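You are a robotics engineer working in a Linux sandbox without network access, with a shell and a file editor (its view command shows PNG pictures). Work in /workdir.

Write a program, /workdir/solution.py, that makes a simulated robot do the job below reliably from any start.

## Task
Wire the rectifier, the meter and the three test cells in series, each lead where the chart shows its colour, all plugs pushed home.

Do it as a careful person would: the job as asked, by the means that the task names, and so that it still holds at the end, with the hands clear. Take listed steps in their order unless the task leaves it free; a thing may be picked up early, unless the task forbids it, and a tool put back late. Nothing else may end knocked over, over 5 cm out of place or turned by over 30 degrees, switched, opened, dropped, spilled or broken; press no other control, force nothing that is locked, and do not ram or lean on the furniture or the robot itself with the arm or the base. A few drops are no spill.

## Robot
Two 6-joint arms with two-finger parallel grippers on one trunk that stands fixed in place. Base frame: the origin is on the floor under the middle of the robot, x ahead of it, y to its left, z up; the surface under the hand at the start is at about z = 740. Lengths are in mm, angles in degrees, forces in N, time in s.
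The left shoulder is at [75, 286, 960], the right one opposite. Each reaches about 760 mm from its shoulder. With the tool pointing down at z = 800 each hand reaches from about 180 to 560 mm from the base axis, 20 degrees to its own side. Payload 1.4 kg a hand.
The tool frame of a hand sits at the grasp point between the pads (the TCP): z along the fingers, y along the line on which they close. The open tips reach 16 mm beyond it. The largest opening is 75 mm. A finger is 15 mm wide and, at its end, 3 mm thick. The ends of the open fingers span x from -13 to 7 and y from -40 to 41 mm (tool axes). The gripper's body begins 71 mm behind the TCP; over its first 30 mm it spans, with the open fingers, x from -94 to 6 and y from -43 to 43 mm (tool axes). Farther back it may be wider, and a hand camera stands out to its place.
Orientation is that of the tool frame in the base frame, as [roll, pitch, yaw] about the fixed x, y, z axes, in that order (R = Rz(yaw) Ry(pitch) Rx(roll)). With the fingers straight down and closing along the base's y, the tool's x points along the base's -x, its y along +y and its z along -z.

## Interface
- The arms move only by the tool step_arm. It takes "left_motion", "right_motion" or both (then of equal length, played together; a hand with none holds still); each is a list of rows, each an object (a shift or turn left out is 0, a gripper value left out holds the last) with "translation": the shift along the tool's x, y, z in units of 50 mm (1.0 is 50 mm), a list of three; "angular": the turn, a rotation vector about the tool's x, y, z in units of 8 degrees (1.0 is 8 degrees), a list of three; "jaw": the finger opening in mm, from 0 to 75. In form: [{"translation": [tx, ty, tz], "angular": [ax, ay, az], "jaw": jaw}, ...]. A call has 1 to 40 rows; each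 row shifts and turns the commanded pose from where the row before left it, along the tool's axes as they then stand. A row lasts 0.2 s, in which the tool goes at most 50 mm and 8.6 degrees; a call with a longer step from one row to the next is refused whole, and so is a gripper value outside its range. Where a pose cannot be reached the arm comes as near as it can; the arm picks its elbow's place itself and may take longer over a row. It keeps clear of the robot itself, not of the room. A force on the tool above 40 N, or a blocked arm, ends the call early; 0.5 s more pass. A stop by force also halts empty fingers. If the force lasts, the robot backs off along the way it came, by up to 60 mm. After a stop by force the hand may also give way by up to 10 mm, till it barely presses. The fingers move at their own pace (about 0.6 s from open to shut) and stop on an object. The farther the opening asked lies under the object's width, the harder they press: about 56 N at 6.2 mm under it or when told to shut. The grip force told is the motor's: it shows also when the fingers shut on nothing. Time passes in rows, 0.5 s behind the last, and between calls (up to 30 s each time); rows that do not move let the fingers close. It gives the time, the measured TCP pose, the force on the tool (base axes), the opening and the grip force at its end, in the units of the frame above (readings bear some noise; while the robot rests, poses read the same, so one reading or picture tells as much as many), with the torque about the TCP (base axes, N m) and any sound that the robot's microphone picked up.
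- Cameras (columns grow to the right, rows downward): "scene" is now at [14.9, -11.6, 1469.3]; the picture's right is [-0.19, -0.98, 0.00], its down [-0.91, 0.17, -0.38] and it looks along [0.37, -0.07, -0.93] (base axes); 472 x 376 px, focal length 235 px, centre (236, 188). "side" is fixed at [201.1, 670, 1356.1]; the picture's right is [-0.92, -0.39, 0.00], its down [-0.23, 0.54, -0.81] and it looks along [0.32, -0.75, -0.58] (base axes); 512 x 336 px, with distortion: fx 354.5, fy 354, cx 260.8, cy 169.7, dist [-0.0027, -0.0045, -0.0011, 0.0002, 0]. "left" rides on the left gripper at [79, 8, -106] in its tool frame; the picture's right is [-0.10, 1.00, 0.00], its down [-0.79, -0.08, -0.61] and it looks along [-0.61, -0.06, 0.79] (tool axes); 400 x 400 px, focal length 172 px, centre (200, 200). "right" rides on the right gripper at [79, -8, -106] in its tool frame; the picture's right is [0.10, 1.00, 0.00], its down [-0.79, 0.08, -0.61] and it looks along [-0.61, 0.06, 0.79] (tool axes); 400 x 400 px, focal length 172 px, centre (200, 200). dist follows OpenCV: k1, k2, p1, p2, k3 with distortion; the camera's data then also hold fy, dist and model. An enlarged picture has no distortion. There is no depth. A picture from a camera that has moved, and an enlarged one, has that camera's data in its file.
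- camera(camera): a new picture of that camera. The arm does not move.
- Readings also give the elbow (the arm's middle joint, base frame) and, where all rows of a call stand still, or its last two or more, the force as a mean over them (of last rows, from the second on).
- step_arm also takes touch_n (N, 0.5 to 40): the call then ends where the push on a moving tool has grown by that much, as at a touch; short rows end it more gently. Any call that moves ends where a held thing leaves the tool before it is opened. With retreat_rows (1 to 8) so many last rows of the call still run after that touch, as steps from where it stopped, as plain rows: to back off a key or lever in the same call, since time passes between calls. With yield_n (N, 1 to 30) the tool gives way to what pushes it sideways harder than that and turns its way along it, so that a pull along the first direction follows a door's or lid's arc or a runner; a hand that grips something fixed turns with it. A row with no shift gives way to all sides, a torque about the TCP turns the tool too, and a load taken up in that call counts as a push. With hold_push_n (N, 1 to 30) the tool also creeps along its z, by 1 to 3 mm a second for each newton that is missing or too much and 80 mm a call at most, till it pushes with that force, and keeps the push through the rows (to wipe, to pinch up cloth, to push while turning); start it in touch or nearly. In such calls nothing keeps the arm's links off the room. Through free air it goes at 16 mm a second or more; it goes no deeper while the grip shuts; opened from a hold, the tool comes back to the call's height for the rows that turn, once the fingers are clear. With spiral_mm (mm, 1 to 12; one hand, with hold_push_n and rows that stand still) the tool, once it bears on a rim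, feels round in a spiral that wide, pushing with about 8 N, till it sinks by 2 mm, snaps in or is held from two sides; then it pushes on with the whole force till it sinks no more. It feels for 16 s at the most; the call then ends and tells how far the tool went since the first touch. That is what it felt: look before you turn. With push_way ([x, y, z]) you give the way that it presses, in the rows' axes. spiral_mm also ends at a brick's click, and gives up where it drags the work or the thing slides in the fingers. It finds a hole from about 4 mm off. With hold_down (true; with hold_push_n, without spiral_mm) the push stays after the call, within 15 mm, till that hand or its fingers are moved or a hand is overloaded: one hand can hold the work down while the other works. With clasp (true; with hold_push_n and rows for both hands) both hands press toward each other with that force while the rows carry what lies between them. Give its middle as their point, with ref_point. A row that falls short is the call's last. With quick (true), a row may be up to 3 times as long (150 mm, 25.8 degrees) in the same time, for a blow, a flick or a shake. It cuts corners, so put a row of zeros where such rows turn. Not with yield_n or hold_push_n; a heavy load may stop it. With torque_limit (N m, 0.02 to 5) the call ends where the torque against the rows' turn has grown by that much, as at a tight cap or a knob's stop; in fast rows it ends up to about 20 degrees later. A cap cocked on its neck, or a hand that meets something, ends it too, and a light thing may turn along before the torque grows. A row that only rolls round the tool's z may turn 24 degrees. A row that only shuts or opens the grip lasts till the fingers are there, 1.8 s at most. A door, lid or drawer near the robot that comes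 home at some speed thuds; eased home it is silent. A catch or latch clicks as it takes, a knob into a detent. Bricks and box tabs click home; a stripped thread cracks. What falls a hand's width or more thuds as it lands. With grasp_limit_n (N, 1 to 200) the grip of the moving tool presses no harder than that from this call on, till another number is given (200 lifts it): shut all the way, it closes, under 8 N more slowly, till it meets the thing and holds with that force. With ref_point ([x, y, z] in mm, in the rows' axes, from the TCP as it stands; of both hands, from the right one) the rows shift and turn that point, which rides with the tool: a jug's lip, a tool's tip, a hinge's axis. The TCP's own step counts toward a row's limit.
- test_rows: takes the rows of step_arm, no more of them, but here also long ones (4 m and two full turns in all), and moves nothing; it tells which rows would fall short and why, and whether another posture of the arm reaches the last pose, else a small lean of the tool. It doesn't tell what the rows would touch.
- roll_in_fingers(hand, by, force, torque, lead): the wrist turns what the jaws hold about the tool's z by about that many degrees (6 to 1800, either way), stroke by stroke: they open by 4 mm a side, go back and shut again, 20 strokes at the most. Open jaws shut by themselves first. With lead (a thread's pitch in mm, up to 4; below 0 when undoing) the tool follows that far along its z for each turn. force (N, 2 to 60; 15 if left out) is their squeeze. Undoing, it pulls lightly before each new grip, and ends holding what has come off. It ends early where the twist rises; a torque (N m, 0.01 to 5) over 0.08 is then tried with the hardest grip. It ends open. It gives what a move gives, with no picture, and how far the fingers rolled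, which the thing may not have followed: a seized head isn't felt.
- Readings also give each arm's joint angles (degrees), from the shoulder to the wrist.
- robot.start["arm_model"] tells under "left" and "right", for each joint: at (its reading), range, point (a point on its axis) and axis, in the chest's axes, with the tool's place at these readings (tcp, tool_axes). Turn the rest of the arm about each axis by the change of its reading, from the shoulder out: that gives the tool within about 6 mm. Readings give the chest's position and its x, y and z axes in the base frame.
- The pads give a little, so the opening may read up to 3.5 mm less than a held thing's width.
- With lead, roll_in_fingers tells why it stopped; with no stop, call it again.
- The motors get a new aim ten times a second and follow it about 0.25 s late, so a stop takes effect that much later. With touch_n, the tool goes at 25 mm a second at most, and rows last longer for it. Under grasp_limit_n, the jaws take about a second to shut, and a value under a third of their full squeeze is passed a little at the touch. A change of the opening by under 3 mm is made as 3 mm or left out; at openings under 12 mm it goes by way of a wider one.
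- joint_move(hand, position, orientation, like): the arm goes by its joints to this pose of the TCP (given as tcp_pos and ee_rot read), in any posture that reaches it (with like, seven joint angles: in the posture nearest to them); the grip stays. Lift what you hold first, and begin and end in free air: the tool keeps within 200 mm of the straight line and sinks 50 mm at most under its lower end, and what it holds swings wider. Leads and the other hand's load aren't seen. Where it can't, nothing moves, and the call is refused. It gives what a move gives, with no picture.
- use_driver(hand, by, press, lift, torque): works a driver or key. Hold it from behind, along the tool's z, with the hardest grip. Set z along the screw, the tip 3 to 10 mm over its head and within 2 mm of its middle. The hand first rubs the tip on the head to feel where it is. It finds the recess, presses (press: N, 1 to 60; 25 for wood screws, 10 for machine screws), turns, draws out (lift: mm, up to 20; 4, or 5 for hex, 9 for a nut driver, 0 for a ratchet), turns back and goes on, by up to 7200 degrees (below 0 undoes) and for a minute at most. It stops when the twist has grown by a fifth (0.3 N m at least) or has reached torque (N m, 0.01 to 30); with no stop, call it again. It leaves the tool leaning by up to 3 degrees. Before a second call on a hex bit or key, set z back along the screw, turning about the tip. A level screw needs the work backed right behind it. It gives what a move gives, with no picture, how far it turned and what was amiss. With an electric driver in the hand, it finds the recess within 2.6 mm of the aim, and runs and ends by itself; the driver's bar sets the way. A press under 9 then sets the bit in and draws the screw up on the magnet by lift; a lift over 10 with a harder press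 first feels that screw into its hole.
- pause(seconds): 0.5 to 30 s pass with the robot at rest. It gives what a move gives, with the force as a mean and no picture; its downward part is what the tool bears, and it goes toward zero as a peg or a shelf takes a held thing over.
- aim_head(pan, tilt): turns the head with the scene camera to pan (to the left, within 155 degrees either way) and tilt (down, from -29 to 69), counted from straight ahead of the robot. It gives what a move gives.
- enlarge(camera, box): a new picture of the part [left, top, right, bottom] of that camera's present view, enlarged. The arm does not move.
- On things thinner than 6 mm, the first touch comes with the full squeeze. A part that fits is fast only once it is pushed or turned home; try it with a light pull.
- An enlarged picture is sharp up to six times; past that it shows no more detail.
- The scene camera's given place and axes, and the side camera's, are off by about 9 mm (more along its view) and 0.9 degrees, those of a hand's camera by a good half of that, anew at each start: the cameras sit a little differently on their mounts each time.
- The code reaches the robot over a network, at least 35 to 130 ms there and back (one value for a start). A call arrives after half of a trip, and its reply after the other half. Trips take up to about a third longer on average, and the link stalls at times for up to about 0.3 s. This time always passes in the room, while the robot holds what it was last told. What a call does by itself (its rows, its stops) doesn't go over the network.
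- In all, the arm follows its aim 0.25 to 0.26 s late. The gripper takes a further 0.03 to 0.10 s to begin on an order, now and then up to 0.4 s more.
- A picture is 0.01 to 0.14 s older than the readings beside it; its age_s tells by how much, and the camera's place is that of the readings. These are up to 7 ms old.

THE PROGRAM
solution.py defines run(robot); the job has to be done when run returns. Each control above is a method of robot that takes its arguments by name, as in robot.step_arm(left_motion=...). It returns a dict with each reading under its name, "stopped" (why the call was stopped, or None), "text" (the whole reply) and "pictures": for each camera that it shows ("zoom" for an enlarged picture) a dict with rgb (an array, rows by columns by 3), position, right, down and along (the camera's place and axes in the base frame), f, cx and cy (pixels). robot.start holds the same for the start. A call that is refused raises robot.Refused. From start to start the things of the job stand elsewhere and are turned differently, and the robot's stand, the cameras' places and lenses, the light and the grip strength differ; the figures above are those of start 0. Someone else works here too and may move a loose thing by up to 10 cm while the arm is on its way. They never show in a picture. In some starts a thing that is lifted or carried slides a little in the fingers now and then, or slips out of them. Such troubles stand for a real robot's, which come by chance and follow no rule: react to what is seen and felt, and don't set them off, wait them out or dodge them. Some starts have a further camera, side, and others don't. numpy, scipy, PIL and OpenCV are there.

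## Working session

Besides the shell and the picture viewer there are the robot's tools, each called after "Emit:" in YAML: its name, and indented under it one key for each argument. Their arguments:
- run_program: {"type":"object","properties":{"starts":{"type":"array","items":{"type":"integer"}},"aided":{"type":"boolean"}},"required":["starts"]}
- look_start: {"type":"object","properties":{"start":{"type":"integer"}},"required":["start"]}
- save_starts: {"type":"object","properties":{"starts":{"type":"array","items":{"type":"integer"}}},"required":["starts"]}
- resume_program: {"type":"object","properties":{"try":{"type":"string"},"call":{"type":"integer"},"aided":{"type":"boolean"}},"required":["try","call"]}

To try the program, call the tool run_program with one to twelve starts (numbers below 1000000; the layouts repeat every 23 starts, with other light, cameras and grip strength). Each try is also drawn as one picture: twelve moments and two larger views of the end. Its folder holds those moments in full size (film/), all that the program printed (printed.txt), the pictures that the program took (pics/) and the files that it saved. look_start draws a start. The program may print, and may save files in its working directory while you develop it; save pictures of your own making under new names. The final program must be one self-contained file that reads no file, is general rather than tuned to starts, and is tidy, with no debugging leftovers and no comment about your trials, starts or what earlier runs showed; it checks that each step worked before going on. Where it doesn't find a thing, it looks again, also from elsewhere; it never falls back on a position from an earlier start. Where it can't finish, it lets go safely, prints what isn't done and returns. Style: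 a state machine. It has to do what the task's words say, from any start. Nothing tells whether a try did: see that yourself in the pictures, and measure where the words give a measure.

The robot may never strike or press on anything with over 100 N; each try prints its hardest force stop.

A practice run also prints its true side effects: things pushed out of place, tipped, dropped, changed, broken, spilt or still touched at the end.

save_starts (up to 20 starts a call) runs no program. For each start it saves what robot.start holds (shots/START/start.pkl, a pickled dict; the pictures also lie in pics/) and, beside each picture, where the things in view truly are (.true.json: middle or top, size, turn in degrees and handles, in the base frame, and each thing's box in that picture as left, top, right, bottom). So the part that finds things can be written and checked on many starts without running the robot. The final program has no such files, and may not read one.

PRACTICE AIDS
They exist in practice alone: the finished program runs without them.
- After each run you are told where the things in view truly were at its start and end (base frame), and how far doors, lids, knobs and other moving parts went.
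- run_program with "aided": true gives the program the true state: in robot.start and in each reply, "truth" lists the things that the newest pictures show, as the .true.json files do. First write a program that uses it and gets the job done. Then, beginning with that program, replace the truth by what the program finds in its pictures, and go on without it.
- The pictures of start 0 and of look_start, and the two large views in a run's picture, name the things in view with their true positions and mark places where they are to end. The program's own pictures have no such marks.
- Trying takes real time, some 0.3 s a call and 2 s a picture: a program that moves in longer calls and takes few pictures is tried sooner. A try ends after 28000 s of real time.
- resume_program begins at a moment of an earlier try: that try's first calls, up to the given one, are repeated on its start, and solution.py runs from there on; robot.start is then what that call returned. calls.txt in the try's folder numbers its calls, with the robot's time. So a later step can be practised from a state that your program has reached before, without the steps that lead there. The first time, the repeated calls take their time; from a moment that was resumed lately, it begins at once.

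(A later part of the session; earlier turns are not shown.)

Emit:
run_program:
  starts: [63,65,67,69,70,71,72,73,74,75,76,77]
  aided: true

```text
start 63: the program ran to its end; ended at 936 s after 563 calls; force stops 0; side effects: none; picture: runs/028_start63/film.png
truly, at the start (base frame, mm): red lead middle [380.0, -56.0, 743.0]; red plug middle [467.0, -35.0, 746.0], turned -103.0 degrees; red plug middle [449.0, -113.0, 746.0], turned -103.0 degrees; yellow lead middle [334.0, 97.0, 744.0]; yellow plug middle [400.0, 156.0, 746.0], turned -74.0 degrees; yellow plug middle [423.0, 82.0, 746.0], turned -75.0 degrees; green lead middle [395.0, -355.0, 743.0]; green plug middle [484.0, -347.0, 746.0], turned -111.0 degrees; green plug middle [455.0, -421.0, 746.0], turned -111.0 degrees; blue lead middle [345.0, -186.0, 743.0]; blue plug middle [432.0, -166.0, 746.0], turned -105.0 degrees; blue plug middle [413.0, -244.0, 746.0], turned -103.0 degrees; black lead middle [322.0, -162.0, 743.0]; black plug middle [465.0, -526.0, 746.0], turned -91.0 degrees; black plug middle [482.0, 189.0, 746.0], turned -91.0 degrees
truly, at the end (base frame, mm): red lead middle [453.0, 63.0, 768.0]; red plug middle [530.0, 115.0, 780.0], turned -90.0 degrees; red plug middle [530.0, 10.0, 780.0], turned -90.0 degrees; yellow lead middle [454.0, -106.0, 768.0]; yellow plug middle [530.0, -50.0, 780.0], turned -90.0 degrees; yellow plug middle [530.0, -160.0, 780.0], turned -90.0 degrees; green lead middle [451.0, -261.0, 770.0]; green plug middle [530.0, -220.0, 780.0], turned -90.0 degrees; green plug middle [530.0, -300.0, 780.0], turned -90.0 degrees; blue lead middle [452.0, -397.0, 767.0]; blue plug middle [530.0, -360.0, 780.0], turned -90.0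 degrees; blue plug middle [530.0, -440.0, 780.0], turned -91.0 degrees; black lead middle [370.0, -163.0, 749.0]; black plug middle [530.0, -500.0, 780.0], turned -90.0 degrees; black plug middle [530.0, 185.0, 780.0], turned -90.0 degrees
All plugs are home, as the chart shows them.

start 65: the program ran to its end; ended at 846 s after 512 calls; force stops 0; side effects: none; picture: runs/028_start65/film.png
truly, at the start (base frame, mm): red lead middle [304.0, 77.0, 746.0]; red plug middle [365.0, 143.0, 746.0], turned -68.0 degrees; red plug middle [392.0, 68.0, 746.0], turned -69.0 degrees; yellow lead middle [380.0, 181.0, 743.0]; yellow plug middle [454.0, 211.0, 746.0], turned -85.0 degrees; yellow plug middle [461.0, 131.0, 746.0], turned -85.0 degrees; green lead middle [352.0, -252.0, 743.0]; green plug middle [427.0, -203.0, 746.0], turned -84.0 degrees; green plug middle [436.0, -283.0, 746.0], turned -84.0 degrees; blue lead middle [310.0, -105.0, 746.0]; blue plug middle [395.0, -82.0, 746.0], turned -103.0 degrees; blue plug middle [383.0, -158.0, 746.0], turned -100.0 degrees; black lead middle [318.0, 18.0, 742.0]; black plug middle [478.0, -334.0, 746.0], turned -88.0 degrees; black plug middle [451.0, 381.0, 746.0], turned -88.0 degrees
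truly, at the end (base frame, mm): red lead middle [453.0, 212.0, 768.0]; red plug middle [530.0, 265.0, 780.0], turned -90.0 degrees; red plug middle [530.0, 160.0, 780.0], turned -90.0 degrees; yellow lead middle [455.0, 57.0, 771.0]; yellow plug middle [530.0, 100.0, 780.0], turned -90.0 degrees; yellow plug middle [530.0, -10.0, 780.0], turned -90.0 degrees; green lead middle [451.0, -110.0, 770.0]; green plug middle [530.0, -70.0, 780.0], turned -90.0 degrees; green plug middle [530.0, -150.0, 780.0], turned -90.0 degrees; blue lead middle [452.0, -252.0, 767.0]; blue plug middle [530.0, -210.0, 780.0], turned -90.0 degrees; blue plug middle [530.0, -290.0, 780.0], turned -90.0 degrees; black lead middle [354.0, 10.0, 749.0]; black plug middle [530.0, -350.0, 780.0], turned -90.0 degrees; black plug middle [530.0, 335.0, 780.0], turned -90.0 degrees
All plugs are home, as the chart shows them.

start 67: the program ran to its end; ended at 1395 s after 801 calls; force stops 0; side effects: none; picture: runs/028_start67/film.png
truly, at the start (base frame, mm): red lead middle [388.0, -34.0, 743.0]; red plug middle [477.0, -22.0, 746.0], turned -109.0 degrees; red plug middle [451.0, -98.0, 746.0], turned -109.0 degrees; yellow lead middle [375.0, 85.0, 743.0]; yellow plug middle [463.0, 98.0, 746.0], turned -108.0 degrees; yellow plug middle [438.0, 22.0, 746.0], turned -108.0 degrees; green lead middle [401.0, -465.0, 743.0]; green plug middle [469.0, -407.0, 746.0], turned -77.0 degrees; green plug middle [488.0, -485.0, 746.0], turned -77.0 degrees; blue lead middle [285.0, -212.0, 745.0]; blue plug middle [372.0, -202.0, 746.0], turned -111.0 degrees; blue plug middle [349.0, -277.0, 746.0], turned -111.0 degrees; black lead middle [281.0, -194.0, 737.0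]; black plug middle [460.0, -536.0, 746.0], turned -85.0 degrees; black plug middle [398.0, 175.0, 746.0], turned -85.0 degrees
truly, at the end (base frame, mm): red lead middle [454.0, 63.0, 766.0]; red plug middle [530.0, 115.0, 780.0], turned -90.0 degrees; red plug middle [530.0, 10.0, 780.0], turned -90.0 degrees; yellow lead middle [455.0, -108.0, 765.0]; yellow plug middle [530.0, -50.0, 780.0], turned -90.0 degrees; yellow plug middle [530.0, -160.0, 780.0], turned -90.0 degrees; green lead middle [452.0, -263.0, 766.0]; green plug middle [530.0, -220.0, 780.0], turned -91.0 degrees; green plug middle [530.0, -300.0, 780.0], turned -90.0 degrees; blue lead middle [454.0, -395.0, 761.0]; blue plug middle [530.0, -360.0, 780.0], turned -90.0 degrees; blue plug middle [530.0, -440.0, 780.0], turned -90.0 degrees; black lead middle [406.0, -157.0, 751.0]; black plug middle [530.0, -500.0, 780.0], turned -90.0 degrees; black plug middle [530.0, 185.0, 780.0], turned -90.0 degrees
All plugs are home, as the chart shows them.

start 69: the program ran to its end; ended at 924 s after 558 calls; force stops 0; side effects: none; picture: runs/028_start69/film.png
truly, at the start (base frame, mm): red lead middle [322.0, 43.0, 743.0]; red plug middle [408.0, 66.0, 746.0], turned -101.0 degrees; red plug middle [392.0, -12.0, 746.0], turned -101.0 degrees; yellow lead middle [328.0, 192.0, 743.0]; yellow plug middle [413.0, 220.0, 746.0], turned -98.0 degrees; yellow plug middle [401.0, 141.0, 746.0], turned -98.0 degrees; green lead middle [252.0, -296.0, 743.0]; green plug middle [310.0, -228.0, 746.0], turned -66.0 degrees; green plug middle [342.0, -301.0, 746.0], turned -66.0 degrees; blue lead middle [344.0, -92.0, 743.0]; blue plug middle [426.0, -57.0, 746.0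], turned -94.0 degrees; blue plug middle [422.0, -137.0, 746.0], turned -94.0 degrees; black lead middle [200.0, -76.0, 633.0]; black plug middle [313.0, -400.0, 746.0], turned -117.0 degrees; black plug middle [301.0, 259.0, 746.0], turned -56.0 degrees
truly, at the end (base frame, mm): red lead middle [404.0, 161.0, 765.0]; red plug middle [480.0, 215.0, 780.0], turned -90.0 degrees; red plug middle [480.0, 110.0, 780.0], turned -90.0 degrees; yellow lead middle [403.0, -5.0, 770.0]; yellow plug middle [480.0, 50.0, 780.0], turned -90.0 degrees; yellow plug middle [480.0, -60.0, 780.0], turned -90.0 degrees; green lead middle [401.0, -160.0, 770.0]; green plug middle [480.0, -120.0, 780.0], turned -90.0 degrees; green plug middle [480.0, -200.0, 780.0], turned -90.0 degrees; blue lead middle [402.0, -303.0, 766.0]; blue plug middle [480.0, -260.0, 780.0], turned -90.0 degrees; blue plug middle [480.0, -340.0, 780.0], turned -90.0 degrees; black lead middle [321.0, -55.0, 758.0]; black plug middle [480.0, -400.0, 780.0], turned -90.0 degrees; black plug middle [480.0, 285.0, 780.0], turned -89.0 degrees
All plugs are home, as the chart shows them.

start 70: the program ran to its end; ended at 1055 s after 675 calls; force stops 0; side effects: none; picture: runs/028_start70/film.png
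truly, at the start (base frame, mm): red lead middle [348.0, 6.0, 743.0]; red plug middle [438.0, 2.0, 746.0], turned -119.0 degrees; red plug middle [399.0, -68.0, 746.0], turned -119.0 degrees; yellow lead middle [351.0, 142.0, 743.0]; yellow plug middle [440.0, 152.0, 746.0], turned -110.0 degrees; yellow plug middle [412.0, 76.0, 746.0], turned -110.0 degrees; green lead middle [271.0, -402.0, 743.0]; green plug middle [322.0, -329.0, 746.0], turned -61.0 degrees; green plug middle [361.0, -399.0, 746.0], turned -62.0 degrees; blue lead middle [307.0, -232.0, 743.0]; blue plug middle [389.0, -196.0, 746.0], turned -93.0 degrees; blue plug middle [385.0, -276.0, 746.0], turned -93.0 degrees; black lead middle [185.0, -68.0, 620.0]; black plug middle [253.0, -425.0, 746.0], turned -131.0 degrees; black plug middle [291.0, 266.0, 746.0], turned -61.0 degrees
truly, at the end (base frame, mm): red lead middle [403.0, 112.0, 770.0]; red plug middle [480.0, 165.0, 780.0], turned -90.0 degrees; red plug middle [480.0, 60.0, 780.0], turned -90.0 degrees; yellow lead middle [404.0, -53.0, 767.0]; yellow plug middle [480.0, 0.0, 780.0], turned -90.0 degrees; yellow plug middle [480.0, -110.0, 780.0], turned -91.0 degrees; green lead middle [402.0, -210.0, 768.0]; green plug middle [480.0, -170.0, 780.0], turned -90.0 degrees; green plug middle [480.0, -250.0, 780.0], turned -90.0 degrees; blue lead middle [402.0, -352.0, 767.0]; blue plug middle [480.0, -310.0, 780.0], turned -89.0 degrees; blue plug middle [480.0, -390.0, 780.0], turned -90.0 degrees; black lead middle [320.0, -120.0, 755.0]; black plug middle [480.0, -450.0, 780.0], turned -90.0 degrees; black plug middle [480.0, 235.0, 780.0], turned -89.0 degrees
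All plugs are home, as the chart shows them.

start 71: the program ran to its end; ended at 883 s after 525 calls; force stops 0; side effects: none; picture: runs/028_start71/film.png
truly, at the start (base frame, mm): red lead middle [351.0, -31.0, 743.0]; red plug middle [431.0, 8.0, 746.0], turned -91.0 degrees; red plug middle [430.0, -72.0, 746.0], turned -91.0 degrees; yellow lead middle [365.0, 240.0, 743.0]; yellow plug middle [453.0, 228.0, 746.0], turned -124.0 degrees; yellow plug middle [408.0, 161.0, 746.0], turned -124.0 degrees; green lead middle [315.0, -311.0, 743.0]; green plug middle [369.0, -240.0, 746.0], turned -64.0 degrees; green plug middle [404.0, -312.0, 746.0], turned -64.0 degrees; blue lead middle [351.0, -130.0, 743.0]; blue plug middle [439.0, -114.0, 746.0], turned -106.0 degrees; blue plug middle [416.0, -191.0, 746.0], turned -106.0 degrees; black lead middle [262.0, -24.0, 662.0]; black plug middle [391.0, -368.0, 746.0], turned -109.0 degrees; black plug middle [386.0, 323.0, 746.0], turned -69.0 degrees
truly, at the end (base frame, mm): red lead middle [454.0, 160.0, 766.0]; red plug middle [530.0, 215.0, 780.0], turned -89.0 degrees; red plug middle [530.0, 110.0, 780.0], turned -90.0 degrees; yellow lead middle [453.0, -5.0, 769.0]; yellow plug middle [530.0, 50.0, 780.0], turned -90.0 degrees; yellow plug middle [530.0, -60.0, 780.0], turned -90.0 degrees; green lead middle [451.0, -160.0, 769.0]; green plug middle [530.0, -120.0, 780.0], turned -90.0 degrees; green plug middle [530.0, -200.0, 780.0], turned -90.0 degrees; blue lead middle [451.0, -300.0, 768.0]; blue plug middle [530.0, -260.0, 780.0], turned -90.0 degrees; blue plug middle [530.0, -340.0, 780.0], turned -90.0 degrees; black lead middle [372.0, -45.0, 752.0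]; black plug middle [530.0, -400.0, 780.0], turned -90.0 degrees; black plug middle [530.0, 285.0, 780.0], turned -90.0 degrees
All plugs are home, as the chart shows them.

start 72: the program ran to its end; ended at 1103 s after 719 calls; force stops 0; side effects: none; picture: runs/028_start72/film.png
truly, at the start (base frame, mm): red lead middle [379.0, 87.0, 744.0]; red plug middle [467.0, 110.0, 746.0], turned -102.0 degrees; red plug middle [449.0, 31.0, 746.0], turned -102.0 degrees; yellow lead middle [392.0, 104.0, 743.0]; yellow plug middle [471.0, 146.0, 746.0], turned -89.0 degrees; yellow plug middle [473.0, 66.0, 746.0], turned -88.0 degrees; green lead middle [317.0, -331.0, 743.0]; green plug middle [385.0, -273.0, 746.0], turned -76.0 degrees; green plug middle [404.0, -351.0, 746.0], turned -76.0 degrees; blue lead middle [375.0, -173.0, 743.0]; blue plug middle [460.0, -142.0, 746.0], turned -97.0 degrees; blue plug middle [450.0, -222.0, 746.0], turned -97.0 degrees; black lead middle [243.0, -67.0, 634.0]; black plug middle [376.0, -386.0, 746.0], turned -104.0 degrees; black plug middle [324.0, 283.0, 746.0], turned -61.0 degrees
truly, at the end (base frame, mm): red lead middle [453.0, 111.0, 767.0]; red plug middle [530.0, 165.0, 780.0], turned -90.0 degrees; red plug middle [530.0, 60.0, 780.0], turned -90.0 degrees; yellow lead middle [453.0, -55.0, 770.0]; yellow plug middle [530.0, 0.0, 780.0], turned -90.0 degrees; yellow plug middle [530.0, -110.0, 780.0], turned -90.0 degrees; green lead middle [451.0, -210.0, 769.0]; green plug middle [530.0, -170.0, 780.0], turned -90.0 degrees; green plug middle [530.0, -250.0, 780.0], turned -90.0 degrees; blue lead middle [452.0, -347.0, 765.0]; blue plug middle [530.0, -310.0, 780.0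], turned -90.0 degrees; blue plug middle [530.0, -390.0, 780.0], turned -91.0 degrees; black lead middle [358.0, -113.0, 752.0]; black plug middle [530.0, -450.0, 780.0], turned -91.0 degrees; black plug middle [530.0, 235.0, 780.0], turned -90.0 degrees
All plugs are home, as the chart shows them.

start 73: the program ran to its end; ended at 1051 s after 653 calls; force stops 0; side effects: none; picture: runs/028_start73/film.png
truly, at the start (base frame, mm): red lead middle [387.0, -90.0, 743.0]; red plug middle [459.0, -38.0, 746.0], turned -81.0 degrees; red plug middle [472.0, -117.0, 746.0], turned -81.0 degrees; yellow lead middle [381.0, 100.0, 743.0]; yellow plug middle [470.0, 104.0, 746.0], turned -114.0 degrees; yellow plug middle [438.0, 31.0, 746.0], turned -114.0 degrees; green lead middle [327.0, -380.0, 743.0]; green plug middle [416.0, -373.0, 746.0], turned -112.0 degrees; green plug middle [386.0, -447.0, 746.0], turned -112.0 degrees; blue lead middle [390.0, -278.0, 743.0]; blue plug middle [466.0, -231.0, 746.0], turned -85.0 degrees; blue plug middle [474.0, -311.0, 746.0], turned -85.0 degrees; black lead middle [249.0, -138.0, 633.0]; black plug middle [361.0, -463.0, 746.0], turned -117.0 degrees; black plug middle [353.0, 194.0, 746.0], turned -58.0 degrees
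truly, at the end (base frame, mm): red lead middle [451.0, 60.0, 781.0]; red plug middle [530.0, 115.0, 780.0], turned -89.0 degrees; red plug middle [530.0, 10.0, 780.0], turned -90.0 degrees; yellow lead middle [457.0, -105.0, 760.0]; yellow plug middle [530.0, -50.0, 780.0], turned -90.0 degrees; yellow plug middle [530.0, -160.0, 780.0], turned -90.0 degrees; green lead middle [451.0, -260.0, 769.0]; green plug middle [530.0, -220.0, 780.0], turned -90.0 degrees; green plug middle [530.0, -300.0, 780.0], turned -90.0 degrees; blue lead middle [452.0, -397.0, 766.0]; blue plug middle [530.0, -360.0, 780.0], turned -90.0 degrees; blue plug middle [530.0, -440.0, 780.0], turned -90.0 degrees; black lead middle [346.0, -153.0, 754.0]; black plug middle [530.0, -500.0, 780.0], turned -90.0 degrees; black plug middle [530.0, 185.0, 780.0], turned -90.0 degrees
All plugs are home, as the chart shows them.

start 74: the program ran to its end; ended at 904 s after 560 calls; force stops 0; side effects: none; picture: runs/028_start74/film.png
truly, at the start (base frame, mm): red lead middle [339.0, -12.0, 743.0]; red plug middle [426.0, 8.0, 746.0], turned -103.0 degrees; red plug middle [408.0, -70.0, 746.0], turned -103.0 degrees; yellow lead middle [373.0, 115.0, 743.0]; yellow plug middle [453.0, 131.0, 746.0], turned -102.0 degrees; yellow plug middle [448.0, 110.0, 746.0], turned -65.0 degrees; green lead middle [382.0, -380.0, 743.0]; green plug middle [468.0, -355.0, 746.0], turned -101.0 degrees; green plug middle [453.0, -434.0, 746.0], turned -101.0 degrees; blue lead middle [340.0, -242.0, 743.0]; blue plug middle [412.0, -189.0, 746.0], turned -80.0 degrees; blue plug middle [426.0, -268.0, 746.0], turned -80.0 degrees; black lead middle [307.0, -129.0,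 742.0]; black plug middle [425.0, -497.0, 746.0], turned -95.0 degrees; black plug middle [482.0, 215.0, 746.0], turned -95.0 degrees
truly, at the end (base frame, mm): red lead middle [453.0, 112.0, 768.0]; red plug middle [530.0, 165.0, 780.0], turned -90.0 degrees; red plug middle [530.0, 60.0, 780.0], turned -90.0 degrees; yellow lead middle [453.0, -55.0, 770.0]; yellow plug middle [530.0, 0.0, 780.0], turned -90.0 degrees; yellow plug middle [530.0, -110.0, 780.0], turned -90.0 degrees; green lead middle [452.0, -210.0, 769.0]; green plug middle [530.0, -170.0, 780.0], turned -90.0 degrees; green plug middle [530.0, -250.0, 780.0], turned -90.0 degrees; blue lead middle [451.0, -350.0, 769.0]; blue plug middle [530.0, -310.0, 780.0], turned -90.0 degrees; blue plug middle [530.0, -390.0, 780.0], turned -90.0 degrees; black lead middle [352.0, -122.0, 749.0]; black plug middle [530.0, -450.0, 780.0], turned -90.0 degrees; black plug middle [530.0, 235.0, 780.0], turned -90.0 degrees
All plugs are home, as the chart shows them.

start 75: the program ran to its end; ended at 904 s after 540 calls; force stops 0; side effects: none; picture: runs/028_start75/film.png
truly, at the start (base frame, mm): red lead middle [368.0, -84.0, 743.0]; red plug middle [451.0, -50.0, 746.0], turned -94.0 degrees; red plug middle [446.0, -130.0, 746.0], turned -94.0 degrees; yellow lead middle [399.0, 173.0, 743.0]; yellow plug middle [484.0, 202.0, 746.0], turned -98.0 degrees; yellow plug middle [473.0, 123.0, 746.0], turned -98.0 degrees; green lead middle [379.0, -342.0, 743.0]; green plug middle [451.0, -289.0, 746.0], turned -80.0 degrees; green plug middle [465.0, -368.0, 746.0], turned -80.0 degrees; blue lead middle [410.0, -205.0, 743.0]; blue plug middle [489.0, -162.0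, 746.0], turned -88.0 degrees; blue plug middle [491.0, -242.0, 746.0], turned -88.0 degrees; black lead middle [254.0, -78.0, 684.0]; black plug middle [343.0, -438.0, 746.0], turned -107.0 degrees; black plug middle [449.0, 263.0, 746.0], turned -71.0 degrees
truly, at the end (base frame, mm): red lead middle [452.0, 113.0, 770.0]; red plug middle [530.0, 165.0, 780.0], turned -90.0 degrees; red plug middle [530.0, 60.0, 780.0], turned -91.0 degrees; yellow lead middle [455.0, -55.0, 766.0]; yellow plug middle [530.0, 0.0, 780.0], turned -90.0 degrees; yellow plug middle [530.0, -110.0, 780.0], turned -90.0 degrees; green lead middle [451.0, -210.0, 770.0]; green plug middle [530.0, -170.0, 780.0], turned -90.0 degrees; green plug middle [530.0, -250.0, 780.0], turned -90.0 degrees; blue lead middle [452.0, -347.0, 766.0]; blue plug middle [530.0, -310.0, 780.0], turned -90.0 degrees; blue plug middle [530.0, -390.0, 780.0], turned -90.0 degrees; black lead middle [348.0, -103.0, 750.0]; black plug middle [530.0, -450.0, 780.0], turned -90.0 degrees; black plug middle [530.0, 235.0, 780.0], turned -90.0 degrees
All plugs are home, as the chart shows them.

start 76: the program ran to its end; ended at 935 s after 557 calls; force stops 1, the hardest at 40 N; side effects: none; picture: runs/028_start76/film.png
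truly, at the start (base frame, mm): red lead middle [292.0, -2.0, 743.0]; red plug middle [377.0, 26.0, 746.0], turned -98.0 degrees; red plug middle [366.0, -53.0, 746.0], turned -98.0 degrees; yellow lead middle [341.0, 122.0, 743.0]; yellow plug middle [423.0, 158.0, 746.0], turned -93.0 degrees; yellow plug middle [419.0, 78.0, 746.0], turned -93.0 degrees; green lead middle [340.0, -322.0, 743.0]; green plug middle [402.0, -257.0, 746.0], turned -70.0 degrees; green plug middle [429.0, -333.0, 746.0], turned -70.0 degrees; blue lead middle [354.0, -189.0, 743.0]; blue plug middle [427.0, -138.0, 746.0], turned -82.0 degrees; blue plug middle [439.0, -217.0, 746.0], turned -82.0 degrees; black lead middle [210.0, -15.0, 658.0]; black plug middle [324.0, -370.0, 746.0], turned -117.0 degrees; black plug middle [344.0, 320.0, 746.0], turned -71.0 degrees
truly, at the end (base frame, mm): red lead middle [404.0, 160.0, 766.0]; red plug middle [480.0, 215.0, 780.0], turned -89.0 degrees; red plug middle [480.0, 110.0, 780.0], turned -90.0 degrees; yellow lead middle [403.0, -5.0, 770.0]; yellow plug middle [480.0, 50.0, 780.0], turned -90.0 degrees; yellow plug middle [480.0, -60.0, 780.0], turned -90.0 degrees; green lead middle [401.0, -161.0, 769.0]; green plug middle [480.0, -120.0, 780.0], turned -90.0 degrees; green plug middle [480.0, -200.0, 780.0], turned -90.0 degrees; blue lead middle [402.0, -297.0, 766.0]; blue plug middle [480.0, -260.0, 780.0], turned -90.0 degrees; blue plug middle [480.0, -340.0, 780.0], turned -91.0 degrees; black lead middle [297.0, -51.0, 752.0]; black plug middle [480.0, -400.0, 780.0], turned -90.0 degrees; black plug middle [480.0, 285.0, 780.0], turned -90.0 degrees
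All plugs are home, as the chart shows them.

start 77: the program ran to its end; ended at 920 s after 551 calls; force stops 0; side effects: none; picture: runs/028_start77/film.png
truly, at the start (base frame, mm): red lead middle [352.0, 14.0, 743.0]; red plug middle [423.0, 68.0, 746.0], turned -79.0 degrees; red plug middle [438.0, -11.0, 746.0], turned -79.0 degrees; yellow lead middle [301.0, 115.0, 743.0]; yellow plug middle [345.0, 193.0, 746.0], turned -57.0 degrees; yellow plug middle [390.0, 126.0, 746.0], turned -56.0 degrees; green lead middle [336.0, -378.0, 743.0]; green plug middle [397.0, -312.0, 746.0], turned -69.0 degrees; green plug middle [425.0, -387.0, 746.0], turned -69.0 degrees; blue lead middle [301.0, -152.0, 743.0]; blue plug middle [388.0, -134.0, 746.0], turned -105.0 degrees; blue plug middle [368.0, -211.0, 746.0], turned -105.0 degrees; black lead middle [255.0, -67.0, 742.0]; black plug middle [361.0, -438.0, 746.0], turned -96.0 degrees; black plug middle [441.0, 272.0, 746.0], turned -96.0 degrees
truly, at the end (base frame, mm): red lead middle [404.0, 160.0, 767.0]; red plug middle [480.0, 215.0, 780.0], turned -90.0 degrees; red plug middle [480.0, 110.0, 780.0], turned -90.0 degrees; yellow lead middle [403.0, -5.0, 770.0]; yellow plug middle [480.0, 50.0, 780.0], turned -90.0 degrees; yellow plug middle [480.0, -60.0, 780.0], turned -90.0 degrees; green lead middle [402.0, -160.0, 769.0]; green plug middle [480.0, -120.0, 780.0], turned -90.0 degrees; green plug middle [480.0, -200.0, 780.0], turned -90.0 degrees; blue lead middle [401.0, -300.0, 768.0]; blue plug middle [480.0, -260.0, 780.0], turned -90.0 degrees; blue plug middle [480.0, -340.0, 780.0], turned -90.0 degrees; black lead middle [300.0, -62.0, 749.0];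 black plug middle [480.0, -400.0, 780.0], turned -90.0 degrees; black plug middle [480.0, 285.0, 780.0], turned -90.0 degrees
All plugs are home, as the chart shows them.
```

```bash
cd /workdir; cp -r src src_v028; for d in runs/028_*; do echo "$d plans $(grep -c '^plan' $d/log.txt) pushes $(grep -c '^ push' $d/log.txt) drawouts $(grep -c '== DRAW_OUT' $d/log.txt) $(tail -1 $d/log.txt)"; grep -h 'TROUBLE' $d/log.txt | cut -c1-150; grep '!!' $d/log.txt | grep -v "snap'\] None" | cut -c1-200; done
```

```text
runs/028_start63 plans 13 pushes 26 drawouts 1 END real 1679 sim 936 snap 85
runs/028_start65 plans 12 pushes 22 drawouts 0 END real 1468 sim 846 snap 79
runs/028_start67 plans 17 pushes 53 drawouts 9 END real 2395 sim 1395 snap 114
TROUBLE LINE_UP the green plug sits badly in the fingers
  !! left ['heard: pop'] None
runs/028_start69 plans 12 pushes 26 drawouts 0 END real 1644 sim 924 snap 87
runs/028_start70 plans 12 pushes 29 drawouts 9 END real 1894 sim 1055 snap 106
runs/028_start71 plans 12 pushes 26 drawouts 0 END real 1514 sim 883 snap 82
runs/028_start72 plans 12 pushes 31 drawouts 8 END real 1911 sim 1103 snap 112
runs/028_start73 plans 13 pushes 28 drawouts 4 END real 1771 sim 1051 snap 103
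runs/028_start74 plans 12 pushes 23 drawouts 1 END real 1658 sim 904 snap 92
runs/028_start75 plans 12 pushes 24 drawouts 0 END real 1569 sim 904 snap 86
runs/028_start76 plans 14 pushes 27 drawouts 0 END real 1758 sim 935 snap 88
TROUBLE PICK the left hand does not hold a plug by its body (22.1 mm)
  !! left [] stopped in row 1 (left hand): the force on the tool passed its limit at 40 N (the readings are from after the stop); the commanded pose is now the measured one
runs/028_start77 plans 12 pushes 27 drawouts 1 END real 1590 sim 920 snap 89
```

```bash
cd /workdir; grep -n -B25 -A25 'force' runs/028_start76/log.txt | cut -c1-220 | head -90
```

```text
29-  move right [ 377.22 -198.98  900.  ] err [-0.22 -2.2  -0.52] [-0.57  0.27  0.1 ] sag [-0.06 -0.05  0.06 -0.19  0.03 -0.2 ] w 74.80
30-  move right [ 417.22 -199.02  797.  ] err [-0.41 -0.16  0.05] [ 0.09 -0.05  0.13] sag [-0.05  0.07 -0.14 -0.02 -0.17 -0.15] w 74.80
31-  move right [ 377.04 -380.49  900.  ] err [ 0.02 -0.92 -0.2 ] [-0.06 -0.13  0.09] sag [-0.03  0.09 -0.17 -0.03 -0.12 -0.09] w 74.80
32-  move right [ 417.04 -380.53  797.  ] err [-0.47  0.07  0.73] [0.08 0.03 0.27] sag [-0.    0.05 -0.12 -0.06 -0.16 -0.03] w 74.80
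33-calibrate [492.68 284.52 780.  ] -0.06 [ 0.24  1.    0.27  3.83 -0.47  1.89 20.34  3.65  7.96] [ 0.1   0.74 -0.23 -2.06  0.58  1.43 -7.99 -0.9   7.01] [0.18 0.54 0.76 0.19 0.7  0.28 0.3  0.58 0.39 0.38 0.21 0.17 0.67 
34-  move right [ 260.   -505.48 1000.  ] err [ 0.47  1.42 -0.54] [ 0.17  0.61 -0.32] sag [ 0.    0.13 -0.16 -0.1  -0.13  0.07] w 74.80
35-== READ_CHART call 73 real 142 sim 87 snap 19
36-chart 0.83 [1.   1.   1.   1.   1.   0.89 0.86 1.   1.   1.  ] 0.09 [4 0 0 1 1 2 2 3 3 4]
37-== SURVEY call 74 real 144 sim 87 snap 19
38-bench unseen set() standing [] ('red', [338, -130], -8, 0.84) ('red', [258, -119], -8, 0.84) ('yellow', [207, -76], -3, 0.84) ('yellow', [127, -72], -3, 0.84) ('green', [618, -66], 20, 0.74) ('green', [543, -94], 20, 
39-== PLAN call 77 real 162 sim 87 snap 20
40- on table 0.24
41-plan left black [ -34. -151.] 20 -> 0.00 0 rest 0 0 cost 0.00 tilt 38.00 skew 0 jaw 30.00
42-  test right [ 318.74 -364.9   745.51] right hand would fall short: row 3 (row 3: the arm would meet the robot's body; short by 30.0 mm and 0.0 degrees; another posture of the arm reaches the last pose)
43-  test right [ 318.09 -366.6   745.51] right hand would fall short: row 2, 3, 4 (row 2: the arm would meet the robot's body; short by 42.0 mm and 0.0 degrees; another posture of the arm reaches the last pose)
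44-plan right black [ 652. -171.] -27 -> 685.00 9 rest 0 0 cost 4.88 tilt 38.00 skew -12 jaw 30.00
45-== PICK call 83 real 169 sim 87 snap 20
46-  move left [331.39 315.47 826.3 ] err [ 1.79  0.94 -0.03] [0.17 0.34 0.22] sag [-0.11  0.11 -0.05  0.11  0.08 -0.04] w 50.00
47- refind shift [3.18 0.91 0.  ] yaw -1.50 score 0.89 | true-est [-2.8 -1.8 -1.5] dyaw 1 tilt 90 estpitch 0
48-  move left [334.   317.64 794.3 ] err [ 0.24 -0.06  1.91] [0.04 0.07 0.06] sag [-0.07 -0.02 -0.03  0.33  0.01 -0.06] w 30.00
49- refind shift [0.97 0.68 0.  ] yaw 0.00 score 0.79 | true-est [-3.5 -2.7 -1.5] dyaw 1 tilt 90 estpitch 0
50-  move left [334.71 318.6  772.3 ] err [ 0.72  0.17 -0.03] [-0.02  0.06 -0.06] sag [-0.09  0.21  0.02  0.06 -0.03 -0.09] w 30.00
51-  move left [334.71 318.6  753.3 ] err [-1.69  1.28  6.54] [ 0.29  0.98 -0.37] sag [-0.07  0.16  0.06  0.1  -0.01 -0.05] w 30.00
52- touch 5 above target [-1.69  1.28  6.54] floor 743.54
53-  move left [333.02 319.87 758.84] err [ 0.07 -0.02  2.33] [ 0.13  0.31 -0.08] sag [-0.07  0.16  0.06  0.1  -0.01 -0.05] w 30.00
54:  !! left [] stopped in row 1 (left hand): the force on the tool passed its limit at 40 N (the readings are from after the stop); the commanded pose is now the measured one
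55-TROUBLE PICK the left hand does not hold a plug by its body (22.1 mm)
56-== RECOVER call 91 real 180 sim 105 snap 22
57-  move left [ 260.  460. 1000.] err [ 0.28  0.09 -2.32] [-0.56 -0.1  -0.16] sag [-0.07  0.16  0.06  0.1  -0.01 -0.05] w 30.20
58-== SURVEY call 94 real 185 sim 111 snap 22
59-bench unseen set() standing [] ('red', [338, -130], -8, 0.84) ('red', [258, -119], -8, 0.84) ('yellow', [207, -76], -3, 0.84) ('yellow', [127, -72], -3, 0.83) ('green', [618, -66], 20, 0.74) ('green', [543, -94], 20, 
60-== PLAN call 97 real 203 sim 111 snap 23
61- on table 0.23
62-plan left black [ -36. -152.] 20 -> 0.00 0 rest 0 0 cost 8.56 tilt 38.00 skew 12 jaw 30.00
63-plan right black [ 653. -171.] -28 -> 685.00 9 rest 0 0 cost 4.32 tilt 38.00 skew 0 jaw 30.00
64-== PICK call 99 real 209 sim 111 snap 23
65-  move left [331.81 315.16 826.3 ] err [-0.93  0.56 -0.18] [-0.15 -0.19 -0.09] sag [-0.    0.02  0.01  0.15  0.13  0.07] w 50.20
66- refind shift [1.22 2.04 0.  ] yaw -1.50 score 0.89 | true-est [-1.2 -2.5 -3. ] dyaw 1 tilt 90 estpitch 0
67-  move left [332.15 317.73 795.84] err [-0.18  0.47 -0.88] [ 0.07 -0.3   0.1 ] sag [ 0.11  0.1  -0.05  0.13  0.26  0.19] w 30.20
68- refind shift [-0.37  0.69  0.  ] yaw 0.00 score 0.89 | true-est [-0.6 -3.  -3. ] dyaw 1 tilt 90 estpitch 0
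69-  move left [331.59 318.27 773.84] err [-0.54 -0.44 -0.2 ] [ 0.36  0.03 -0.08] sag [ 0.19 -0.   -0.    0.1   0.34  0.19] w 30.20
70-  move left [331.59 318.27 754.84] err [-1.74  0.85  5.62] [ 0.26  0.51 -0.61] sag [ 0.04 -0.03  0.03 -0.01  0.14  0.07] w 30.20
71- touch 5 above target [-1.74  0.85  5.62] floor 744.17
72-  move left [329.85 319.12 759.47] err [ 0.05 -0.09  2.  ] [ 0.21  0.22 -0.24] sag [ 0.04 -0.03  0.03 -0.01  0.14  0.07] w 30.00
73- grip Grip(colour='black', tip=array([-24.86,  -0.  ,  35.24]), tilt=np.float64(39.119013991617805)) 9.70
74-  move right [ 311.34 -362.94  826.3 ] err [3.85 1.06 1.05] [ 0.11  0.23 -0.23] sag [ 0.02  0.28 -0.35  0.06  0.06 -0.02] w 50.20
75- refind shift [ 0.71 -2.05  0.  ] yaw 1.50 score 0.67 | true-est [ 1.2  1.4 -1.5] dyaw 0 tilt 90 estpitch 0
76-  move right [ 310.86 -365.32  794.3 ] err [1.2  1.16 0.72] [-0.28  0.34 -0.52] sag [-0.11  0.1  -0.13  0.09 -0.01 -0.19] w 30.00
77- refind shift [ 0.01 -0.17  0.  ] yaw 0.00 score 0.71 | true-est [ 1.2  1.6 -1.5] dyaw 0 tilt 90 estpitch 0
78-  move right [ 310.79 -365.47  772.3 ] err [0.96 1.15 0.33] [-0.29  0.04 -0.11] sag [-0.31  0.12 -0.12  0.12 -0.25 -0.52] w 30.00
79-  move right [ 310.79 -365.47  772.3 ] err [2.13 0.6  0.67] [ 0.15  0.33 -0.19] sag [-0.51  0.12 -0.04 -0.   -0.47 -0.72] w 30.00
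```

```bash
cd /workdir; sed -n 88,93p runs/028_start76/calls.txt | cut -c1-250; cat lg.sh; grep -v '^  move\|^ seat\|^  test\|grip fit' runs/028_start67/log.txt | grep '^plan\|TROUBLE\|!!\|^ push\|^ probe\|^ back\|^ pull\|lying\|fit_grip\|^bench' | cut -c1-200 | sed -n 1,200p
```

```text
88 100.7 s step_arm
89 103.1 s step_arm
90 104.2 s step_arm
91 105.0 s step_arm
92 106.2 s step_arm
93 107.5 s step_arm
#!/bin/bash
# brief log
grep -E "^(plan|TROUBLE|END|Trace|bench|  !!|  rebase|TEXT)|Error" $1/log.txt | cut -c1-${2:-200}
bench unseen set() standing [] ('red', [281, -95], -18, 0.81) ('red', [205, -68], -20, 0.78) ('yellow', [161, -107], -18, 0.78) ('yellow', [85, -82], -18, 0.77) ('green', [671, -58], 15, 0.79) ('green
 lying on blue 2 {'red': np.int64(0), 'yellow': np.int64(0), 'green': np.int64(0), 'black': np.int64(86)}
plan left black [  10. -147.] 4 -> 0.00 0 rest 0 0 cost 0.00 tilt 38.00 skew 0 jaw 30.00
plan right black [721. -86.] 4 -> 685.00 9 rest 0 0 cost 0.34 tilt 38.00 skew 0 jaw 30.00
 fit_grip [-1.   -0.25 -1.52] tilt 38.92 39.82 score 0.84 | true-est [-3.  -1.9 -1.3] dyaw -0 tilt 90 estpitch -1
 probe [8.96 1.67 0.9 ] 10.30
  !! left ['heard: snap'] None
 push 21.00 [14.4   0.81  0.26] 10.30 True
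 push 21.00 [13.89 -0.36  0.27] 10.30 True
 fit_grip [ 2.99  0.   -1.09] tilt 38.49 39.69 score 0.70 | true-est [ 0.3 -0.8  0.9] dyaw -0 tilt 91 estpitch -1
 probe [6.89 1.35 0.05] 9.80
 push 21.00 [ 8.02  0.46 -1.5 ] 9.80 False
 push 23.00 [ 8.92  0.26 -1.08] 9.80 False
  !! right ['heard: snap'] None
 push 21.00 [11.68 -0.92  0.93] 9.80 True
 push 21.00 [13.95  0.12  0.07] 9.80 True
bench unseen set() standing [] ('red', [281, -95], -18, 0.81) ('red', [205, -68], -20, 0.78) ('yellow', [161, -107], -18, 0.78) ('yellow', [85, -82], -18, 0.77) ('green', [671, -58], 14, 0.8) ('green'
 lying on yellow 3 {'red': np.int64(0), 'green': np.int64(0), 'blue': np.int64(0), 'black': np.int64(151)}
 lying on blue 2 {'red': np.int64(0), 'yellow': np.int64(0), 'green': np.int64(0), 'black': np.int64(164)}
plan right green [593. -76.] 14 -> 735.00 None rest 1 0.00 cost 3.70 tilt 42.00 skew 0 jaw 30.00
bench unseen set() standing [] ('red', [281, -95], -18, 0.81) ('red', [205, -68], -20, 0.78) ('yellow', [161, -108], -18, 0.78) ('yellow', [85, -82], -16, 0.76) ('green', [783, -106], 15, 0.78) ('gree
 lying on yellow 3 {'red': np.int64(0), 'green': np.int64(0), 'blue': np.int64(0), 'black': np.int64(150)}
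 lying on blue 2 {'red': np.int64(0), 'yellow': np.int64(0), 'green': np.int64(0), 'black': np.int64(166)}
plan right blue [ 461. -196.] -21 -> 625.00 8 rest -1 0.00 cost 15.50 tilt 38.00 skew 0 jaw 30.00
 fit_grip [-6.    0.35 -0.35] tilt 38.81 39.41 score 0.70 | true-est [-4.9 -1.3  2.2] dyaw -1 tilt 91 estpitch -0
 probe [ 8.54  0.81 -0.41] 9.80
  !! right ['heard: snap'] None
 push 21.00 [14.44  0.11 -1.4 ] 9.80 True
 push 21.00 [14.11 -0.59 -0.32] 9.80 True
bench unseen set() standing [] ('red', [205, -68], -20, 0.78) ('red', [281, -95], -18, 0.75) ('yellow', [161, -108], -18, np.float32(0.61)) ('yellow', [85, -82], -18, np.float32(0.49)) ('green', [783,
 lying on red 3 {'yellow': np.int64(0), 'green': np.int64(0), 'blue': np.int64(0), 'black': np.int64(166)}
 lying on yellow 2 {'red': np.int64(0), 'green': np.int64(0), 'blue': np.int64(0), 'black': np.int64(100)}
 lying on green 3 {'red': np.int64(0), 'yellow': np.int64(0), 'blue': np.int64(0), 'black': np.int64(155)}
plan right blue [452. -32.] 38 -> 545.00 7 rest 0 0 cost 13.01 tilt 42.00 skew -40 jaw 30.00
 fit_grip [-0.01  0.75 -0.29] tilt 41.46 42.66 score 0.61 | true-est [ 7.   0.1 -1.6] dyaw 3 tilt 90 estpitch -1
 probe [5.52 1.43 2.08] 9.80
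  !! right ['heard: snap'] None
 push 21.00 [10.97  1.18  2.34] 9.80 True
 push 21.00 [13.56  1.84 -0.57] 9.80 True
bench unseen set() standing [] ('red', [205, -69], -20, 0.78) ('red', [281, -94], -18, 0.71) ('yellow', [85, -82], -18, 0.77) ('yellow', [161, -107], -16, np.float32(0.57)) ('green', [783, -106], 15, 
 lying on red 2 {'yellow': np.int64(0), 'green': np.int64(0), 'blue': np.int64(0), 'black': np.int64(53)}
 lying on yellow 3 {'red': np.int64(0), 'green': np.int64(0), 'blue': np.int64(0), 'black': np.int64(164)}
 lying on green 2 {'red': np.int64(0), 'yellow': np.int64(0), 'blue': np.int64(0), 'black': np.int64(0)}
plan right green [ 783. -106.] 15 -> 485.00 6 rest -1 0.00 cost 8.50 tilt 38.00 skew 0 jaw 30.00
 fit_grip [ 1.    0.   -0.15] tilt 38.13 38.73 score 0.72 | true-est [ 1.  -0.4 -0.8] dyaw -0 tilt 92 estpitch -0
 probe [6.42 0.05 0.59] 9.80
 push 21.00 [ 8.65  0.4  -0.88] 9.80 False
 push 23.00 [ 8.92  1.16 -0.85] 9.80 False
  !! right ['heard: snap'] None
 push 21.00 [11.77  2.07  0.04] 9.80 True
 push 21.00 [13.65  0.25 -0.2 ] 9.80 True
bench unseen set() standing [] ('red', [205, -69], -20, 0.78) ('red', [281, -95], -18, 0.72) ('yellow', [85, -82], -18, 0.77) ('yellow', [161, -108], -16, np.float32(0.59)) ('green', [405, -95], 4, 0.
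 lying on red 2 {'yellow': np.int64(0), 'green': np.int64(0), 'blue': np.int64(0), 'black': np.int64(52)}
 lying on yellow 3 {'red': np.int64(0), 'green': np.int64(0), 'blue': np.int64(0), 'black': np.int64(161)}
plan right green [405. -95.] 4 -> 405.00 5 rest 0 0 cost 12.50 tilt 38.00 skew 0 jaw 30.00
 fit_grip [-3.28  0.1  -6.31] tilt 39.03 46.53 score 0.46 | true-est [-2.9  1.7  2.2] dyaw -0 tilt 90 estpitch -8
 probe [ 0.98 -2.3  -1.37] 10.20
 back [-10.72  -0.49  -0.49]
 fit_grip [-1.    0.1   0.55] tilt 46.53 45.93 score 0.45 | true-est [-2.8  0.2  1.8] dyaw -5 tilt 98 estpitch 1
 probe [ 1.09 -0.59 -1.73] 10.20
 back [-10.48   0.41  -0.37]
 fit_grip [-0.    0.   -0.52] tilt 45.93 46.83 score 0.45 | true-est [-1.8 -0.1  1.9] dyaw -4 tilt 97 estpitch -1
 probe [ 1.5  -0.93 -0.6 ] 10.20
 back [-11.23  -0.03   0.19]
 fit_grip [-0.    0.    0.35] tilt 46.83 46.23 score 0.43 | true-est [-2.7 -1.1  1.2] dyaw -5 tilt 99 estpitch 1
 probe [ 3.05  0.31 -1.86] 10.20
 back [-11.64   0.21  -0.1 ]
 fit_grip [0. 0. 0.] tilt 46.23 46.23 score 0.44 | true-est [-2.2  0.2  2.1] dyaw -5 tilt 98 estpitch 0
 probe [ 1.45 -1.12 -0.08] 10.20
 back [-11.93  -0.04   0.18]
 fit_grip [-0.04  0.   -2.15] tilt 46.23 48.93 score 0.44 | true-est [-1.9 -0.   3.1] dyaw -5 tilt 98 estpitch -3
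TROUBLE LINE_UP the green plug sits badly in the fingers
bench unseen set() standing [] ('red', [205, -69], -20, 0.78) ('red', [281, -94], -18, 0.71) ('yellow', [85, -82], -18, 0.77) ('yellow', [161, -108], -18, np.float32(0.58)) ('green', [403, -92], 18, 0
 lying on red 2 {'yellow': np.int64(0), 'green': np.int64(0), 'blue': np.int64(0), 'black': np.int64(53)}
 lying on yellow 3 {'red': np.int64(0), 'green': np.int64(0), 'blue': np.int64(0), 'black': np.int64(157)}
plan right green [403. -92.] 18 -> 405.00 5 rest 0 0 cost 21.06 tilt 38.00 skew 12 jaw 30.00
 fit_grip [-1.07  0.25 -2.07] tilt 38.16 41.76 score 0.66 | true-est [-1.4  2.  -0.3] dyaw 3 tilt 88 estpitch -4
 probe [ 7.45 -1.11  0.3 ] 9.90
  !! right ['heard: snap'] None
 push 21.00 [12.53 -0.05 -0.97] 9.80 True
 push 21.00 [14.93 -0.94 -0.39] 9.80 True
bench unseen set() standing [] ('red', [205, -68], -20, 0.78) ('red', [281, -95], -20, 0.71) ('yellow', [85, -82], -18, 0.77) ('yellow', [161, -108], -18, np.float32(0.56))
 lying on red 2 {'yellow': np.int64(0), 'green': np.int64(0), 'blue': np.int64(0), 'black': np.int64(51)}
 lying on yellow 3 {'red': np.int64(0), 'green': np.int64(0), 'blue': np.int64(0), 'black': np.int64(154)}
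plan left yellow [ 85. -82.] -18 -> -140.00 None rest 1 0.00 cost 19.32 tilt 38.00 skew 0 jaw 30.00
bench unseen set() standing [] ('red', [281, -95], -18, 0.81) ('red', [205, -68], -20, 0.78) ('yellow', [-142, -90], -4, 0.83) ('yellow', [-69, -99], 0, 0.81)
 lying on red 3 {'yellow': np.int64(0), 'green': np.int64(0), 'blue': np.int64(0), 'black': np.int64(149)}
plan left red [205. -68.] -20 -> 70.00 1 rest 1 0.00 cost 28.21 tilt 38.00 skew 0 jaw 30.00
 fit_grip [ 0.98  0.25 -1.81] tilt 38.07 40.17 score 0.75 | true-est [ 1.5 -2.2 -2.5] dyaw -0 tilt 90 estpitch -2
 probe [7.16 2.24 1.2 ] 9.80
 push 21.00 [8.24 1.48 0.32] 9.80 False
  !! left ['heard: snap'] None
 push 23.00 [12.19  1.45  1.08] 9.80 True
 push 21.00 [14.33  1.55  0.08] 9.80 True
bench unseen {1} standing [1] ('red', [163, -76], -26, 0.8) ('yellow', [-142, -90], -4, 0.82) ('yellow', [-69, -99], 0, 0.81)
plan left red from 1 -> 70.00 1 rest 0
 push 21.00 [8.41 1.07 0.  ] 9.80 False
 push 23.00 [ 8.35  1.48 -0.32] 9.80 False
 push 21.00 [ 8.36  1.27 -0.33] 9.80 False
 push 23.00 [ 8.48  1.43 -0.57] 9.80 False
 push 21.00 [ 8.01  1.09 -0.25] 9.80 False
 push 23.00 [ 7.85  1.29 -0.5 ] 9.80 False
 push 21.00 [ 8.45  1.08 -0.31] 9.80 False
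 push 23.00 [ 8.49  1.12 -0.06] 9.80 False
 back [ 6.12 -1.73  1.26]
 back [ 2.51 -1.98  2.04]
bench unseen {1} standing [1] ('red', [163, -76], -27, 0.8) ('yellow', [-142, -90], -4, 0.82) ('yellow', [-69, -99], 0, 0.81)
plan left red from 1 -> 70.00 1 rest 0
 push 21.00 [11.68  1.17 -0.05] 9.90 False
 push 23.00 [11.75  1.37 -0.31] 9.80 False
 push 21.00 [ 8.08  0.53 -0.02] 9.80 False
 push 23.00 [8.32 1.04 0.01] 9.80 False
 push 21.00 [ 7.72  0.55 -0.38] 9.80 False
 push 23.00 [ 7.62  0.34 -0.29] 9.80 False
 push 21.00 [ 8.32  0.63 -0.08] 9.80 False
 push 23.00 [ 8.42  1.37 -0.38] 9.80 False
 back [ 6.33 -1.89  1.3 ]
 back [ 2.69 -2.01  1.83]
bench unseen {1} standing [1] ('red', [164, -76], -27, 0.79) ('yellow', [-142, -90], -4, 0.83) ('yellow', [-69, -99], 0, 0.81)
plan left red from 1 -> 70.00 1 rest 0
 push 21.00 [11.49  0.56  0.26] 9.80 False
 push 23.00 [11.53  0.4   0.31] 9.80 False
 push 21.00 [ 8.34  1.39 -0.2 ] 9.80 False
 push 23.00 [ 8.15  0.54 -0.6 ] 9.80 False
 push 21.00 [ 7.89  1.04 -0.25] 9.80 False
 push 23.00 [ 7.95  1.12 -0.39] 9.80 False
 push 21.00 [ 8.29  1.4  -0.16] 9.80 False
 push 23.00 [ 7.99  0.96 -0.42] 9.80 False
 back [ 5.98 -1.65  0.89]
  !! left ['heard: pop'] None
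 back [-15.9   -1.46  -2.2 ]
 fit_grip [ 7.98  0.   -0.24] tilt 38.04 39.84 score 0.80 | true-est [-2.4  0.  -0.9] dyaw 0 tilt 89 estpitch -2
 probe [8.76 0.58 0.31] 9.80
  !! left ['heard: snap'] None
 push 21.00 [13.81 -1.64 -0.01] 9.80 True
 push 21.00 [13.88 -0.   -0.61] 9.80 True
bench unseen set() standing [] ('red', [168, -73], -26, 0.8) ('yellow', [-142, -90], -4, 0.83) ('yellow', [-69, -99], 0, 0.81)
plan left red [168. -73.] -26 -> 175.00 2 rest 0 0 cost 1.97 tilt 38.00 skew 0 jaw 30.00
 fit_grip [ 2.    0.   -1.12] tilt 37.91 38.81 score 0.77 | true-est [-0.6 -0.7 -1.5] dyaw -0 tilt 90 estpitch -1
 probe [8.69 0.47 1.1 ] 10.30
  !! left ['heard: snap'] None
 push 21.00 [13.08 -0.63 -0.16] 10.30 True
 push 21.00 [14.28 -0.37 -0.22] 10.30 True
bench unseen set() standing [] ('yellow', [-142, -90], -4, 0.82) ('yellow', [-69, -99], 0, 0.81)
plan left yellow [-142.  -90.] -4 -> 104.00 None rest 1 0.00 cost 44.49 tilt 38.00 skew 0 jaw 30.00
bench unseen set() standing [] ('yellow', [183, -94], -3, 0.8) ('yellow', [107, -93], -3, 0.78)
plan right yellow [183. -94.] -3 -> 345.00 4 rest -1 0.00 cost 8.16 tilt 38.00 skew 0 jaw 30.00
 fit_grip [-4.01  0.   -0.66] tilt 39.61 41.11 score 0.61 | true-est [ 1.2  1.4 -1. ] dyaw -1 tilt 91 estpitch -1
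 probe [ 4.   -2.06  0.28] 9.80
 back [-11.63  -0.14   0.47]
 fit_grip [0. 0. 0.] tilt 41.11 41.11 score 0.56 | true-est [ 2.4 -0.7 -0.5] dyaw -0 tilt 93 estpitch 0
 probe [ 7.23 -0.58 -0.05] 9.80
 push 21.00 [ 8.2   0.45 -1.42] 9.80 False
 push 23.00 [ 9.   -0.42 -1.51] 9.80 False
  !! right ['heard: snap'] None
 push 21.00 [12.01  1.21 -0.23] 9.80 True
 push 21.00 [13.92 -0.36 -0.27] 9.80 True
bench unseen set() standing [] ('yellow', [258, -77], 16, 0.8)
plan right yellow [258. -77.] 16 -> 235.00 3 rest 0 0 cost 0.00 tilt 38.00 skew 0 jaw 30.00
 fit_grip [-1.13  0.   -2.73] tilt 38.80 43.90 score 0.74 | true-est [-0.   1.8 -1.4] dyaw 4 tilt 86 estpitch -5
 probe [ 7.95 -2.01  0.29] 9.80
  !! right ['heard: snap'] None
 push 21.00 [12.92  0.14 -1.52] 9.80 True
 push 21.00 [14.26 -1.09 -0.03] 9.80 True
bench unseen set() standing []
```

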